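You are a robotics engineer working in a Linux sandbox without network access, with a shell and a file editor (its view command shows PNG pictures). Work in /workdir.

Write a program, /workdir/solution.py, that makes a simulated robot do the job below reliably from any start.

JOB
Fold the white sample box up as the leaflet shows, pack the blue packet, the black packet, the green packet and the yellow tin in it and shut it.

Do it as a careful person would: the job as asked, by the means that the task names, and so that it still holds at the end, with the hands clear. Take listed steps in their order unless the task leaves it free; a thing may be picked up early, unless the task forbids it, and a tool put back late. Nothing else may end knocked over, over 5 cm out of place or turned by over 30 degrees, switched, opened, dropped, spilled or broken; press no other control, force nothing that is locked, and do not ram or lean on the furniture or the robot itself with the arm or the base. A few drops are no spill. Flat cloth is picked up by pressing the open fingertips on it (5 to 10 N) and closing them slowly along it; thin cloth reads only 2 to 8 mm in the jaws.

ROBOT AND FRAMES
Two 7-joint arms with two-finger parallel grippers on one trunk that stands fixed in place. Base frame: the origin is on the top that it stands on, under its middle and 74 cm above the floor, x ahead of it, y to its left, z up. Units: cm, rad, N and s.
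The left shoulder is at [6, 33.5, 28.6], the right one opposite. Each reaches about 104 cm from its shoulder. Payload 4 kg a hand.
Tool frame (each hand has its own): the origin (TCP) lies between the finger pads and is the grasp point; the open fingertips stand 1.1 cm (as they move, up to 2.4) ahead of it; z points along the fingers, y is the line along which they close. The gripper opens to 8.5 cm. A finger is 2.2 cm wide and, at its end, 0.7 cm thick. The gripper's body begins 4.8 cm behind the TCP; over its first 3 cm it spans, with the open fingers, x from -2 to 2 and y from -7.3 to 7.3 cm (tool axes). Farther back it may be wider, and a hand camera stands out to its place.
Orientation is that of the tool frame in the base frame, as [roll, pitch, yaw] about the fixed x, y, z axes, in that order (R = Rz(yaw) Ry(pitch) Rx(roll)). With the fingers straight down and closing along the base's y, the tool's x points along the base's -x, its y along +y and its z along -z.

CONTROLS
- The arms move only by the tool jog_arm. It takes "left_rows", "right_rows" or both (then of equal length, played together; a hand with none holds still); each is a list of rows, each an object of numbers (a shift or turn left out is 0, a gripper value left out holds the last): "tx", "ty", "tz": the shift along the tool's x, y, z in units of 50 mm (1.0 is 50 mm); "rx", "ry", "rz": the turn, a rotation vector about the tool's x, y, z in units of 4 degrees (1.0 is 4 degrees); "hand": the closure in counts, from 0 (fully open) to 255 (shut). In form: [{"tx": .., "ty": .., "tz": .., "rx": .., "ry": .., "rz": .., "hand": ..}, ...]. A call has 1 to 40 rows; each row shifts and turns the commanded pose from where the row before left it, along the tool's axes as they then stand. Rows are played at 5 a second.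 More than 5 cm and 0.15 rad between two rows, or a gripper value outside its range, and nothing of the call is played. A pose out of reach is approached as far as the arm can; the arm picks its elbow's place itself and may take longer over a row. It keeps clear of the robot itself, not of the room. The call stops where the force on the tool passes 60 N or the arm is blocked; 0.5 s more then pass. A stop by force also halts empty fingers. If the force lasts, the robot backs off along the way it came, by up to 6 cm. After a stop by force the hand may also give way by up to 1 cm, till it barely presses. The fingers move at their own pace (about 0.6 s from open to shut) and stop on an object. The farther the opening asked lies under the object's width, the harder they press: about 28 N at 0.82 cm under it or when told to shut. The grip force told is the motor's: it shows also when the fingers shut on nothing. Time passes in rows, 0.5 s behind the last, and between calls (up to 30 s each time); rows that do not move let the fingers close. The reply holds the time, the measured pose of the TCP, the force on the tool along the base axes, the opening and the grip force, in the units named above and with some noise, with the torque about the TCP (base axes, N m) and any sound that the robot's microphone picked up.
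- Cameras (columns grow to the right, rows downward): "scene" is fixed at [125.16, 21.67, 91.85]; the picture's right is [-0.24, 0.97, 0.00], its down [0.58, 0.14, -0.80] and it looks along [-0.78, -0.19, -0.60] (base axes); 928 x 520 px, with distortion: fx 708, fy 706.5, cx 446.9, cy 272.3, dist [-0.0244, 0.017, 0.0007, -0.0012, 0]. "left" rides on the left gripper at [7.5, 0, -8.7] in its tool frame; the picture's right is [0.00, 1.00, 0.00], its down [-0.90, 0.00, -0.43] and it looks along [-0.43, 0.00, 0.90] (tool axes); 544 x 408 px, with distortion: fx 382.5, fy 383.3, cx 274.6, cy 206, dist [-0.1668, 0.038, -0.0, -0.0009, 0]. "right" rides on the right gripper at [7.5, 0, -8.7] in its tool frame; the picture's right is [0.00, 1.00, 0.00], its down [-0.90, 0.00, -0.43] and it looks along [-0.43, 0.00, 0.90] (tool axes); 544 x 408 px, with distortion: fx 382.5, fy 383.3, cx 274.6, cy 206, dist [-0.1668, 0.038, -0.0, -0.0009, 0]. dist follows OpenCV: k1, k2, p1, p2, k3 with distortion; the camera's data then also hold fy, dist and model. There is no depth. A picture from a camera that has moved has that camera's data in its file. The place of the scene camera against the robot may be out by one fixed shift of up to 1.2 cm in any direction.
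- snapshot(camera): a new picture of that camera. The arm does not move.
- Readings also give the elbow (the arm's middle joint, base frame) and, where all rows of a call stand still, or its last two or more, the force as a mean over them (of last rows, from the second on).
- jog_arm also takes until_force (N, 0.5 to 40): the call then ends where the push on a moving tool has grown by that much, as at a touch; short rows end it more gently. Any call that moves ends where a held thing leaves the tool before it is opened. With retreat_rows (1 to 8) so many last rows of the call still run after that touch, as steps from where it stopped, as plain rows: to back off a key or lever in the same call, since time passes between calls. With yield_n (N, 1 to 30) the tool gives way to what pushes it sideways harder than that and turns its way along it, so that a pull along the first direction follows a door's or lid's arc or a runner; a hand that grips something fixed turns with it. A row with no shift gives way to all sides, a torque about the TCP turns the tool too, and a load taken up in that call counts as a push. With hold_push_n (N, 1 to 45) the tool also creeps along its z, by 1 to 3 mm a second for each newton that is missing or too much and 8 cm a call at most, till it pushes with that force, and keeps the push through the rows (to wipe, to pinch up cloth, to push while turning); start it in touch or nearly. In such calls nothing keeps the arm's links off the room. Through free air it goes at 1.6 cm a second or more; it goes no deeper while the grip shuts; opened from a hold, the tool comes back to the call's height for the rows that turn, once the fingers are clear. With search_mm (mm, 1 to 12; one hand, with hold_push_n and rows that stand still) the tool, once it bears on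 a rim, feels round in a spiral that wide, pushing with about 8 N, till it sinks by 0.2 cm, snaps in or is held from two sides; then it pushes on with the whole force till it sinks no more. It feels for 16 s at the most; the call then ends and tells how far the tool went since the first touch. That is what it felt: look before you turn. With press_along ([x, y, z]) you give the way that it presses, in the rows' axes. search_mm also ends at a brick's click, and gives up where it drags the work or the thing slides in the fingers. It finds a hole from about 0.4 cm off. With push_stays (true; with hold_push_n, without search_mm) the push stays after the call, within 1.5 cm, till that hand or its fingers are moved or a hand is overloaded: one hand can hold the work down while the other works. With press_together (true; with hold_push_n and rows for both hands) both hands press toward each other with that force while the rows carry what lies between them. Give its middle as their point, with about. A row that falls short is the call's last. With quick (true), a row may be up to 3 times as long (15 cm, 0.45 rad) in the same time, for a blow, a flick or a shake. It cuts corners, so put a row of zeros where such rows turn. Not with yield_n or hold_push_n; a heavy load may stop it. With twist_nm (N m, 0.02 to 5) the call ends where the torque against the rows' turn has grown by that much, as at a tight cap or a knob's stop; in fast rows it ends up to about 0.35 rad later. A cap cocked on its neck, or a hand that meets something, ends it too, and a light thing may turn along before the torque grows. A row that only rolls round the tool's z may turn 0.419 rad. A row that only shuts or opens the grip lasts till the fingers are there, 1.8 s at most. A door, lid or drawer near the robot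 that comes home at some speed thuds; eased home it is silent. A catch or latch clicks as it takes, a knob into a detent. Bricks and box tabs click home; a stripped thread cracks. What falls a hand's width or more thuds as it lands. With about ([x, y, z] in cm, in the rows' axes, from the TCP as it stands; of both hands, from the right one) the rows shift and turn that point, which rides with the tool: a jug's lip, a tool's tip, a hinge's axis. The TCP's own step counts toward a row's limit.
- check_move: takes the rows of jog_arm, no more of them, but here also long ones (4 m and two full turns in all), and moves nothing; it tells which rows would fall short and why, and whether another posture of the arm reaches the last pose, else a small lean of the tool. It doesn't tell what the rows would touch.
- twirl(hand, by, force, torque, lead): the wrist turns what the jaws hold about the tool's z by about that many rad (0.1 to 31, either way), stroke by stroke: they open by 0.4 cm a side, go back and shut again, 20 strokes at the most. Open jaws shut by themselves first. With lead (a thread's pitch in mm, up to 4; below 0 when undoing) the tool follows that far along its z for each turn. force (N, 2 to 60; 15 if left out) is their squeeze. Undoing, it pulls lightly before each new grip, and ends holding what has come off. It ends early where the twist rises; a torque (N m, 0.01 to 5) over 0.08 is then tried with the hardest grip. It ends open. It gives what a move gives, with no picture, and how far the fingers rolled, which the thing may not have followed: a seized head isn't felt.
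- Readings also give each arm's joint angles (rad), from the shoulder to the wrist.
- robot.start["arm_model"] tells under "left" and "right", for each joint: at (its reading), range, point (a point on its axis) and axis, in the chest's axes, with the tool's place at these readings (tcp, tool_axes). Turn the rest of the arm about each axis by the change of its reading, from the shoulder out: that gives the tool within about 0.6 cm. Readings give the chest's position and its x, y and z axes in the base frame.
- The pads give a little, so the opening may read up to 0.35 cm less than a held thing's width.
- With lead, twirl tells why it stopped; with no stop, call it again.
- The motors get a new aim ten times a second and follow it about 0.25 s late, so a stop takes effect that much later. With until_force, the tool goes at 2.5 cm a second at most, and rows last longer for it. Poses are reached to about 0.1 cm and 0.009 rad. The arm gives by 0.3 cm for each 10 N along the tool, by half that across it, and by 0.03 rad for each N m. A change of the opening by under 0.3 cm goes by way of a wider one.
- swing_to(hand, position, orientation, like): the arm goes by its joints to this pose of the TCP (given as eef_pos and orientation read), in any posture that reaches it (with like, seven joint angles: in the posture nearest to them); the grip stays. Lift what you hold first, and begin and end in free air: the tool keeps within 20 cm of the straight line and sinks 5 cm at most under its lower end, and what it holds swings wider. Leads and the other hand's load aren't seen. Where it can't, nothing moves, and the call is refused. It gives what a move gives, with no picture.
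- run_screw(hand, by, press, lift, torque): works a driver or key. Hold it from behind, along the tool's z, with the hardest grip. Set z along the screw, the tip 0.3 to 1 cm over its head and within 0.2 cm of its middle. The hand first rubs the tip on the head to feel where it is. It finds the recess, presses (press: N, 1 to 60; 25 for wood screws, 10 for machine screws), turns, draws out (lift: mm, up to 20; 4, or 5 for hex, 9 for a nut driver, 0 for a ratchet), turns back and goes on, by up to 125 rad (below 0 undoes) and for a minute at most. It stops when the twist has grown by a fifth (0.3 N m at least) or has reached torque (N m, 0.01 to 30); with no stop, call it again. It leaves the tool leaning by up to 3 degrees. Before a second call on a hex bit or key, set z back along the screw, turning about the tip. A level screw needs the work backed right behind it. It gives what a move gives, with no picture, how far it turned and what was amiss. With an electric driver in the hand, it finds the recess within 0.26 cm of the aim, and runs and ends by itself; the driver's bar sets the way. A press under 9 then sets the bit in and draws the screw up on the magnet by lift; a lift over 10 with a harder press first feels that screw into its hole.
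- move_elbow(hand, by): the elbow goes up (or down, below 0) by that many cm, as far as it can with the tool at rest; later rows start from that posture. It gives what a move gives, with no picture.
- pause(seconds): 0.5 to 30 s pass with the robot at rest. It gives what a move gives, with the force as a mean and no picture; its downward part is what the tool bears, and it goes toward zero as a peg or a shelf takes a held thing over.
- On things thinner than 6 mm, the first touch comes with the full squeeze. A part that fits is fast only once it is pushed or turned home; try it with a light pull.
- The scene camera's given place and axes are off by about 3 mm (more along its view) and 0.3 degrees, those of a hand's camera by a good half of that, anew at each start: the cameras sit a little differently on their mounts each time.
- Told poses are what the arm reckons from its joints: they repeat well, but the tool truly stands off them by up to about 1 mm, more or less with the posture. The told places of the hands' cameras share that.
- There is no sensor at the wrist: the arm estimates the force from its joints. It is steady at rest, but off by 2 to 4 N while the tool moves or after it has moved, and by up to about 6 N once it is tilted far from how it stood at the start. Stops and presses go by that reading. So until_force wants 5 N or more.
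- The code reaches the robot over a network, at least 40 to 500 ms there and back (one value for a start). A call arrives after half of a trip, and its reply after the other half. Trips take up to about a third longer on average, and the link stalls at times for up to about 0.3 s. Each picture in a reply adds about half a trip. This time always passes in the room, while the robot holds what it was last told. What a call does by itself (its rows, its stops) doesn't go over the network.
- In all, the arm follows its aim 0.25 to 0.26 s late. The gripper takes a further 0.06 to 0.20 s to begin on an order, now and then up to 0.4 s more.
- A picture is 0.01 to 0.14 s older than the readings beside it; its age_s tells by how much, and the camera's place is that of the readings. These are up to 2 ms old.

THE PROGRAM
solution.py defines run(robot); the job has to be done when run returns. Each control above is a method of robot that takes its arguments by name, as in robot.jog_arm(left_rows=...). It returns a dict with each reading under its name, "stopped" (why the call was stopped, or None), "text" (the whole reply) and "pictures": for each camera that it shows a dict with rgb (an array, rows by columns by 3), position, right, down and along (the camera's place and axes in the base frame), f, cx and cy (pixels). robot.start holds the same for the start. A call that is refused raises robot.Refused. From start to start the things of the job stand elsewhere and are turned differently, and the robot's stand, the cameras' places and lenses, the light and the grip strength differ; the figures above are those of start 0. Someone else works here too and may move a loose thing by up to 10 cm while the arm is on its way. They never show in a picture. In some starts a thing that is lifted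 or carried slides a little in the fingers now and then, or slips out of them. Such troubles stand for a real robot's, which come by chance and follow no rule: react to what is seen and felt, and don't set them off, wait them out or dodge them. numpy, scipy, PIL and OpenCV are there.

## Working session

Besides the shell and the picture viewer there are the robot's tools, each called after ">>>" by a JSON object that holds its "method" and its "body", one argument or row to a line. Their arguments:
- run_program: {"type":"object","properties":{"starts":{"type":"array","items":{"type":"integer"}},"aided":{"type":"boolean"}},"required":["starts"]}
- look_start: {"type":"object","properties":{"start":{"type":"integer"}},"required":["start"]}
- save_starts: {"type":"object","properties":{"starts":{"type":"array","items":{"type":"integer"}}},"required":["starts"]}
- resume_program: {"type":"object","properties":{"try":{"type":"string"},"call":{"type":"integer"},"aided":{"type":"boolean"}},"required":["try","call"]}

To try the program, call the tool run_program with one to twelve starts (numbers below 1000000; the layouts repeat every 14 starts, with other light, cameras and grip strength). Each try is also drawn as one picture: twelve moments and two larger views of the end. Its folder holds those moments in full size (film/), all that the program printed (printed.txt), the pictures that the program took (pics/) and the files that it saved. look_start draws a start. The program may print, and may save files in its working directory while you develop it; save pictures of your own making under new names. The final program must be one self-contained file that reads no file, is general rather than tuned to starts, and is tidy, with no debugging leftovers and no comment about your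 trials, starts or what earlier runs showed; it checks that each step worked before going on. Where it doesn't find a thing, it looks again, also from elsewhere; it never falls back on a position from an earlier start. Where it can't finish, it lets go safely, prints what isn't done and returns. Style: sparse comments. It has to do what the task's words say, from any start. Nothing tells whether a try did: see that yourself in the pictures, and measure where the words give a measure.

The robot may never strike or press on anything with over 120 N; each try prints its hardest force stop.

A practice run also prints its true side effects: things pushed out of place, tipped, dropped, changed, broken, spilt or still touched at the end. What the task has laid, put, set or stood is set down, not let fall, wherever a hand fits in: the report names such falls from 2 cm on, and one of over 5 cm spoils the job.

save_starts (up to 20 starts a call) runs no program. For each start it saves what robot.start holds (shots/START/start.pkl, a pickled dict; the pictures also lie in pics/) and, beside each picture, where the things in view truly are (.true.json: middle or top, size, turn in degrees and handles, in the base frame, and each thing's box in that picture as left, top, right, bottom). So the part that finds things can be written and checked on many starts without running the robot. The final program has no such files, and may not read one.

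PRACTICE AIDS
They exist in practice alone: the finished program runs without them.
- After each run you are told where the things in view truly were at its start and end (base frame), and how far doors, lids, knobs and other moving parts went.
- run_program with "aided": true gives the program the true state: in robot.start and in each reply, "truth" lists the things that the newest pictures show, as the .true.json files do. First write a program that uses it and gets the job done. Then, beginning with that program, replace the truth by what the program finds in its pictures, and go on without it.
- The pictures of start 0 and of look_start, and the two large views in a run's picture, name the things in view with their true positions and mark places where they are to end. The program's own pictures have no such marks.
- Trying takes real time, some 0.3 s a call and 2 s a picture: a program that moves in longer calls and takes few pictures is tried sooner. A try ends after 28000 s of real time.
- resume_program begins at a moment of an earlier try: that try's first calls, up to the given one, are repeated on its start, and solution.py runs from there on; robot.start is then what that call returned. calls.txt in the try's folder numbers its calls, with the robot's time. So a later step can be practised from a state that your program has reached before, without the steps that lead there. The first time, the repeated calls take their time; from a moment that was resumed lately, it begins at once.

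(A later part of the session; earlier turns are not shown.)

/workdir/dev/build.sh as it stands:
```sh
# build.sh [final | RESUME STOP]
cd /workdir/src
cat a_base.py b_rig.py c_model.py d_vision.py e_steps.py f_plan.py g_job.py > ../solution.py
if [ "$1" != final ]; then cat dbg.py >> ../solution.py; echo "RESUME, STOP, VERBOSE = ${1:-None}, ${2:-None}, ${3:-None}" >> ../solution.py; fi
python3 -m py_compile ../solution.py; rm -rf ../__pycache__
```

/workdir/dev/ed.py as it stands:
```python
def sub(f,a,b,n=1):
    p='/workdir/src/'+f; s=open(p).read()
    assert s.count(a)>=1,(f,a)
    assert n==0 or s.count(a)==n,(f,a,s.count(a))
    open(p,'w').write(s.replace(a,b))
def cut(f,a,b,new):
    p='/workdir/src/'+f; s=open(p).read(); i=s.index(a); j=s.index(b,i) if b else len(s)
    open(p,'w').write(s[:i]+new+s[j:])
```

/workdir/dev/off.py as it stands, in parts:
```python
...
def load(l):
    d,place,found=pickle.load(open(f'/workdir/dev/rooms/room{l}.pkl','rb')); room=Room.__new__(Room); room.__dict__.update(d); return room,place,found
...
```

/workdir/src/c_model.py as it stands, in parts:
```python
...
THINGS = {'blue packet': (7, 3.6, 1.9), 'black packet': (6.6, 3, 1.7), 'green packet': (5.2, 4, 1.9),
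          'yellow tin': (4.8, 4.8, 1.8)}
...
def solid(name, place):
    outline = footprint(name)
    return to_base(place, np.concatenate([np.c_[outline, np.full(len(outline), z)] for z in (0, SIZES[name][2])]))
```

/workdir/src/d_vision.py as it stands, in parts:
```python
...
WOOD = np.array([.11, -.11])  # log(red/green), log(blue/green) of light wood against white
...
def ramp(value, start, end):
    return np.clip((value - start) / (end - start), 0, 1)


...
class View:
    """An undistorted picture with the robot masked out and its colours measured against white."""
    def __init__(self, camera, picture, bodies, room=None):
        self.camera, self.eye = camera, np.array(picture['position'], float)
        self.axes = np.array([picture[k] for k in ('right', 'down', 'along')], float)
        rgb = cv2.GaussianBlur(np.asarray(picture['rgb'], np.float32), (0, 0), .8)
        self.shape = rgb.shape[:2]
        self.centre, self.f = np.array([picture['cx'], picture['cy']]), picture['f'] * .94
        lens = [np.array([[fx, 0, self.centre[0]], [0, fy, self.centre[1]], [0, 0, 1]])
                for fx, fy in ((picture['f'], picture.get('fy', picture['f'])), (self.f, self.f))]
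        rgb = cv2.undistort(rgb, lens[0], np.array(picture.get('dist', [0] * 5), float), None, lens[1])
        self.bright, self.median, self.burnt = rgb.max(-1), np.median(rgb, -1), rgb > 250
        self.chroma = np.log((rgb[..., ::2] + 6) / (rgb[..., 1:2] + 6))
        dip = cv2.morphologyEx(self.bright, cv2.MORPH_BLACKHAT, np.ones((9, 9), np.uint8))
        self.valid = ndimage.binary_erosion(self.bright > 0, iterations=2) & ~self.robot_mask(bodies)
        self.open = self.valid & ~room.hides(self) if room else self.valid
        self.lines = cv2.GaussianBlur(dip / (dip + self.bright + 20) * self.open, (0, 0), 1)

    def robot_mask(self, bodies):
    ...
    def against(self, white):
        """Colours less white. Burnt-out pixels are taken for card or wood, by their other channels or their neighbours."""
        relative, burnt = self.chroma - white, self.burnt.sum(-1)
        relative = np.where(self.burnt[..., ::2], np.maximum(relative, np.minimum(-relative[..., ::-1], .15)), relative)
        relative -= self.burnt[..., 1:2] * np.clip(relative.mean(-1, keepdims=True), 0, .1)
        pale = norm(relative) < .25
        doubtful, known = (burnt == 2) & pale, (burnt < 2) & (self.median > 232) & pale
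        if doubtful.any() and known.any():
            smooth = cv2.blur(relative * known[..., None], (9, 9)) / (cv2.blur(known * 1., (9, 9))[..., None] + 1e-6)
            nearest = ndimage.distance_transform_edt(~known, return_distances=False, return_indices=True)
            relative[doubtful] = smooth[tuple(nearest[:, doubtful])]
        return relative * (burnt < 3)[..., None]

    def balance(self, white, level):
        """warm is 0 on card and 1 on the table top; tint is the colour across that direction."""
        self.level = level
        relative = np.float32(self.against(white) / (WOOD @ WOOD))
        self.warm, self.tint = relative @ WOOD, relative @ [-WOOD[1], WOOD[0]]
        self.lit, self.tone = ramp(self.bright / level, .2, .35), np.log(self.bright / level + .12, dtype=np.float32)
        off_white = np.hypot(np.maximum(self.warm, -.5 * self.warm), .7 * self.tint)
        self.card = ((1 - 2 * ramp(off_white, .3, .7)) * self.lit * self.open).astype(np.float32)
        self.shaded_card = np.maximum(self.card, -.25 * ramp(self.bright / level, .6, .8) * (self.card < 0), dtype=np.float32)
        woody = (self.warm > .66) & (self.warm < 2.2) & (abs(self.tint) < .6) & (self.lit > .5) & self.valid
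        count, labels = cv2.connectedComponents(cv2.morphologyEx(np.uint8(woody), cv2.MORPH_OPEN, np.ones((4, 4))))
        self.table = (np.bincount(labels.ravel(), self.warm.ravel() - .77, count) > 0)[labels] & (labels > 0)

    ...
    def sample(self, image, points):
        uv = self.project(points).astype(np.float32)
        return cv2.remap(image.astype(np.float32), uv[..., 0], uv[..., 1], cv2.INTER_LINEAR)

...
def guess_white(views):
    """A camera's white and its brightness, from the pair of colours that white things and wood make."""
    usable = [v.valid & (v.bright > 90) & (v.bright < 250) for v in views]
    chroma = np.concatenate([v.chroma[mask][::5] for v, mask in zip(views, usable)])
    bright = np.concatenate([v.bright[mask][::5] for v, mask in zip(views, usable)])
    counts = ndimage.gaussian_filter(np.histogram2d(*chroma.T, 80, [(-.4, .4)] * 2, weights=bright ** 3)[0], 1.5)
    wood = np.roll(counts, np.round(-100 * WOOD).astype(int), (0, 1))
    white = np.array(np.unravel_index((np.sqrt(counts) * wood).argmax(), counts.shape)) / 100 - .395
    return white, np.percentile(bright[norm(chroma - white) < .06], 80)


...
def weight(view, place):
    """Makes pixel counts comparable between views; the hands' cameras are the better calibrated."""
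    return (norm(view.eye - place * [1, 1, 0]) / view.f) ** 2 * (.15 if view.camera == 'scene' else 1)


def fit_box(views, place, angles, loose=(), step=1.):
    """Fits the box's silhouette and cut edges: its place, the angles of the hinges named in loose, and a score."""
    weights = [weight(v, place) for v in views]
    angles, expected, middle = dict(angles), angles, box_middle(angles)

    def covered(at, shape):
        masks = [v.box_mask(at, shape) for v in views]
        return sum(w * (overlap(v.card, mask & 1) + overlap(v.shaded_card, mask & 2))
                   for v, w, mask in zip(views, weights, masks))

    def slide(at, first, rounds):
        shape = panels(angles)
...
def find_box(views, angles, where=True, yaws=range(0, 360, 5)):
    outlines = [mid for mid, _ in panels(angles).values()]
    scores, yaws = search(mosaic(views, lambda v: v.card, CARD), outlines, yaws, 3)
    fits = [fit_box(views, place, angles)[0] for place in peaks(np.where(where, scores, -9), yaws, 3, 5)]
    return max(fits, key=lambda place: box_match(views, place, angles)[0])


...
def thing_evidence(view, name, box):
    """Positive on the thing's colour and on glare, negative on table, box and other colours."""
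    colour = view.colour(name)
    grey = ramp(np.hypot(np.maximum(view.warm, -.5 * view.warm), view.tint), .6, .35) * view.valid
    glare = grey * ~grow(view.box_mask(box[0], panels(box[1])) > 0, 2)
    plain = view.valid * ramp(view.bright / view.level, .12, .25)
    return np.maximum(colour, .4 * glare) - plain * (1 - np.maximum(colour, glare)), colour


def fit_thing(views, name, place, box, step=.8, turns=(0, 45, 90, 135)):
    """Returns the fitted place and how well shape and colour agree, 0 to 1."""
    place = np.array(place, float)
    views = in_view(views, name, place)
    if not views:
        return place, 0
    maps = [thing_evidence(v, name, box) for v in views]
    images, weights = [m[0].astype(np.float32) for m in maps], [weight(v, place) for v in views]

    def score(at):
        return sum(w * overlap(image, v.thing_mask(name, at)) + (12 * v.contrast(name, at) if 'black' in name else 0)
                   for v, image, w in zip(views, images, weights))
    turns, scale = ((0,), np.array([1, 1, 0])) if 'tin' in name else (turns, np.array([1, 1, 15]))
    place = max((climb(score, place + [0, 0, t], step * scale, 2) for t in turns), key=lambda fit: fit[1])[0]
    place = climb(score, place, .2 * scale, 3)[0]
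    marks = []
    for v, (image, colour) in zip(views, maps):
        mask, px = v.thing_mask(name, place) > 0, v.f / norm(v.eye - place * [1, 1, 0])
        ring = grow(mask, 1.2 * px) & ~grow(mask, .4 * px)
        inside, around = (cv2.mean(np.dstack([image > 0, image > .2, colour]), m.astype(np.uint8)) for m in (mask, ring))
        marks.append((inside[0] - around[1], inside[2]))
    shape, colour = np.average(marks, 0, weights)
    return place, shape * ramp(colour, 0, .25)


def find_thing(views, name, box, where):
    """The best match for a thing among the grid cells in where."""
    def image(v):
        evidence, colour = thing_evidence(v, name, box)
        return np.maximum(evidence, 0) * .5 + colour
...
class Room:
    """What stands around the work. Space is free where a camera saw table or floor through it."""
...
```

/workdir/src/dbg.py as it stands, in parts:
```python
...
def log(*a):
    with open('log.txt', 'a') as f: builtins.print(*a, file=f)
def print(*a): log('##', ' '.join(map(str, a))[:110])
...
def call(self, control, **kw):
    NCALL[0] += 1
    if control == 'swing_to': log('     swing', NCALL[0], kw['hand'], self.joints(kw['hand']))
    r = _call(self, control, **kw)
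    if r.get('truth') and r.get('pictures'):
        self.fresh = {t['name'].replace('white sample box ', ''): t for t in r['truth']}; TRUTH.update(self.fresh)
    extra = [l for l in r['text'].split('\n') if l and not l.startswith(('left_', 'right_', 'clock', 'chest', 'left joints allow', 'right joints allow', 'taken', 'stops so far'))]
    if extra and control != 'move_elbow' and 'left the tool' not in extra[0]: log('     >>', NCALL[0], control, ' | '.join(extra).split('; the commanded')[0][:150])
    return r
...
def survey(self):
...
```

View /workdir/runs/078_start193/film.png

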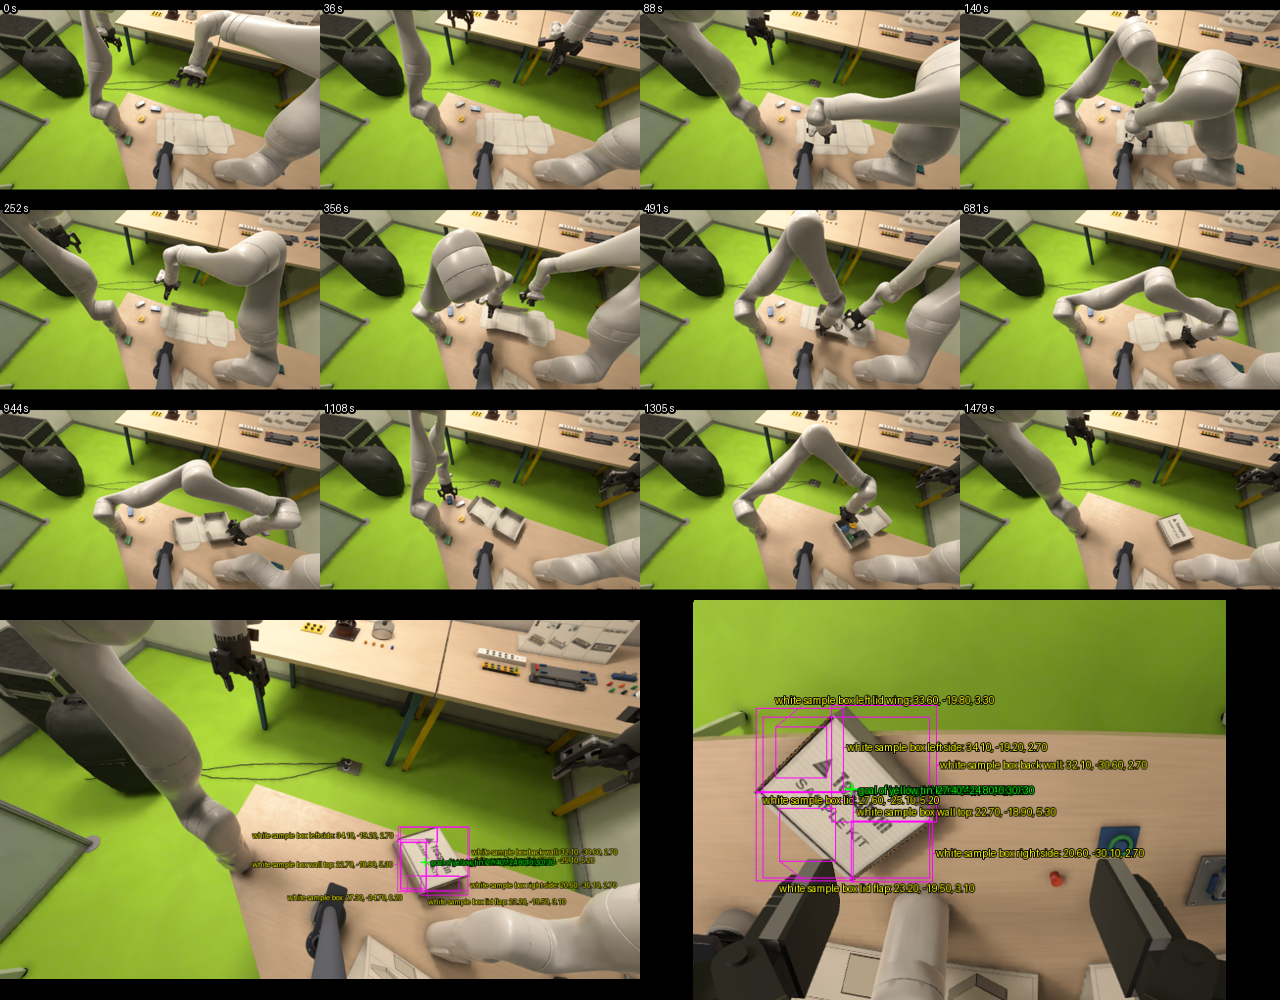

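```bash
cd /workdir/dev; cat > t46.py <<'EOF'
exec(open('off.py').read())
for run in ('078_start197','074_start194','069_start169'):
    raws,place,things,whites=pickle.load(open('../runs/%s/survey.pkl'%run,'rb'))
    vs=[View(*r) for r in raws]; W={c:guess_white([v for v in vs if v.camera==c]) for c in whites}
    for v in vs: v.balance(*W[v.camera])
    p=find_box(vs,{}); room=Room(vs,place,things)
    print([np.r_[w[0],w[1]] for w in W.values()],p,room.solid.sum(),[np.r_[find_thing(vs,n,(place,{}),room.roomy)] for n in THINGS])
    import glob
    for f in sorted(glob.glob('../runs/%s/look*.pkl'%run))[2::5]:
        raws,place,angles,loose,truth,whites=pickle.load(open(f,'rb')); vs=[View(*r,room) for r in raws]
        for v in vs: v.balance(*W[v.camera])
        p,a,s=fit_box(vs,place+[.5,.5,1],angles,loose); print('  ',p,[a[n] for n in loose],'%.1f'%s)
EOF
python3 t46.py > before.txt
cd ../src; grep -n "\.median\b\|\.lit\b\|\.chroma\|\.burnt\|\.lines\|\.tone" *.py | cut -c1-60
python3 - <<'EOF'
exec(open('../dev/ed.py').read())
sub('d_vision.py','''        self.bright, self.median, self.burnt = rgb.max(-1), np.median(rgb, -1), rgb > 250
        self.chroma = np.log((rgb[..., ::2] + 6) / (rgb[..., 1:2] + 6))
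''','''        self.bright, self.glaring, self.burnt = rgb.max(-1), np.median(rgb, -1) > 232, rgb > 250
        self.chroma = np.float16(np.log((rgb[..., ::2] + 6) / (rgb[..., 1:2] + 6)))
''')
sub('d_vision.py','''        self.lines = cv2.GaussianBlur(dip / (dip + self.bright + 20) * self.open, (0, 0), 1)
''','''        self.lines = np.float16(cv2.GaussianBlur(dip / (dip + self.bright + 20) * self.open, (0, 0), 1))
''')
sub('d_vision.py','self.chroma - white, self.burnt.sum(-1)','self.chroma - np.float32(white), self.burnt.sum(-1)')
sub('d_vision.py','(self.median > 232) & pale','self.glaring & pale')
sub('d_vision.py','''        self.level = level
        relative = np.float32(self.against(white) / (WOOD @ WOOD))
        self.warm, self.tint = relative @ WOOD, relative @ [-WOOD[1], WOOD[0]]
        self.lit, self.tone = ramp(self.bright / level, .2, .35), np.log(self.bright / level + .12, dtype=np.float32)
''','''        self.level = level = float(level)
        relative = self.against(white) / (WOOD @ WOOD)
        self.warm, self.tint = np.float32(relative @ WOOD), np.float32(relative @ [-WOOD[1], WOOD[0]])
        lit, self.tone = ramp(self.bright / level, .2, .35), np.log(self.bright / level + .12)
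''')
sub('d_vision.py','''((1 - 2 * ramp(off_white, .3, .7)) * self.lit * self.open).astype(np.float32)''','''(1 - 2 * ramp(off_white, .3, .7)) * lit * self.open''')
sub('d_vision.py',''' * (self.card < 0), dtype=np.float32)''',''' * (self.card < 0))''')
sub('d_vision.py','(self.lit > .5)','(lit > .5)')
sub('d_vision.py','''for v, mask in zip(views, usable)])
    bright =''','''for v, mask in zip(views, usable)], dtype=float)
    bright =''')
sub('d_vision.py','''    return np.maximum(colour, .4 * glare) - plain * (1 - np.maximum(colour, glare)), colour
''','''    return np.float32(np.maximum(colour, .4 * glare) - plain * (1 - np.maximum(colour, glare))), np.float16(colour)
''')
sub('d_vision.py','''    images, weights = [m[0].astype(np.float32) for m in maps], [weight(v, place) for v in views]
''','''    weights = [weight(v, place) for v in views]
''')
sub('d_vision.py','for v, image, w in zip(views, images, weights))','for v, (image, _), w in zip(views, maps, weights))')
sub('d_vision.py','np.dstack([image > 0, image > .2, colour])','np.dstack([image > 0, image > .2, np.float32(colour)])')
sub('d_vision.py','cv2.remap(image.astype(np.float32),','cv2.remap(np.asarray(image, np.float32),')
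sub('dbg.py',"'taken', 'stops so far'","'taken', 'stops so far', 'head pan'")
EOF
cd ../dev; python3 t46.py > after.txt; diff before.txt after.txt && echo same; python3 t45.py | head -14
```

```text
d_vision.py:44:        self.bright, self.median, self.burnt 
d_vision.py:45:        self.chroma = np.log((rgb[..., ::2] +
d_vision.py:49:        self.lines = cv2.GaussianBlur(dip / (
d_vision.py:64:        relative, burnt = self.chroma - white
d_vision.py:65:        relative = np.where(self.burnt[..., :
d_vision.py:66:        relative -= self.burnt[..., 1:2] * np
d_vision.py:68:        doubtful, known = (burnt == 2) & pale
d_vision.py:80:        self.lit, self.tone = ramp(self.brigh
d_vision.py:82:        self.card = ((1 - 2 * ramp(off_white,
d_vision.py:84:        woody = (self.warm > .66) & (self.war
d_vision.py:116:        inside, outside = self.sample(self.t
d_vision.py:129:            sharp = abs(cv2.Laplacian(cv2.Ga
d_vision.py:138:    chroma = np.concatenate([v.chroma[mask][
d_vision.py:221:        lines = sum(v.sample(v.lines, edge[N
d_vision.py:318:        hue = np.median(vivid)
g_job.py:86:                self.glare[camera] = np.mean([v.
8c8
< [array([  0.01,  -0.07, 235.02]), array([  0.07,  -0.11, 235.63]), array([  0.03,  -0.09, 229.63])] [ 10.72 -12.69 142.25] 25595 [array([ 33.35, -12.85,  45.  ,   0.93]), array([12.15, 11.2 , 16.5 ,  0.71]), array([ 26.6 ,   6.9 , 291.  ,   0.82]), array([35.05, -2.2 ,  0.  ,  0.93])]
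---
> [array([  0.01,  -0.07, 235.02]), array([  0.07,  -0.11, 235.63]), array([  0.03,  -0.09, 229.63])] [ 10.72 -12.69 142.25] 25595 [array([ 33.35, -12.85,  45.  ,   0.93]), array([ 12.15,  11.2 , 196.5 ,   0.71]), array([ 26.6 ,   6.9 , 291.  ,   0.82]), array([35.05, -2.2 ,  0.  ,  0.93])]
import now 90 MB peak 90 MB traced peak 0 0.6s
steps now 92 MB peak 92 MB traced peak 1 2.4s
load 16 now 104 MB peak 104 MB traced peak 13 2.4s
views now 175 MB peak 174 MB traced peak 76 3.2s
white now 184 MB peak 184 MB traced peak 83 3.3s
balance now 265 MB peak 265 MB traced peak 163 4.1s
{'bright': ('float32', 867), 'glaring': ('bool', 216), 'burnt': ('bool', 650), 'chroma': ('float16', 867), 'valid': ('bool', 216), 'open': ('bool', 216), 'lines': ('float16', 433), 'warm': ('float32', 867), 'tint': ('float32', 867), 'tone': ('float32', 867), 'card': ('float32', 867), 'shaded_card': ('float32', 867), 'table': ('bool', 216)}
box now 267 MB peak 292 MB traced peak 192 27.7s
room now 296 MB peak 296 MB traced peak 187 28.6s
things now 297 MB peak 296 MB traced peak 181 51.0s
freed now 297 MB peak 296 MB traced peak 156 51.0s
hides now 297 MB peak 296 MB traced peak 41 51.1s
hides scene now 297 MB peak 296 MB traced peak 63 51.3s
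reloc 047 now 298 MB peak 298 MB traced peak 81 62.5s
```

```bash
cd /workdir; sh dev/build.sh; tail -1 solution.py; (for i in $(seq 1 60); do free -m | awk '/Mem/{print $7}'; sleep 30; done > dev/mem.txt &) 
```

```text
RESUME, STOP, VERBOSE = None, None, None
```

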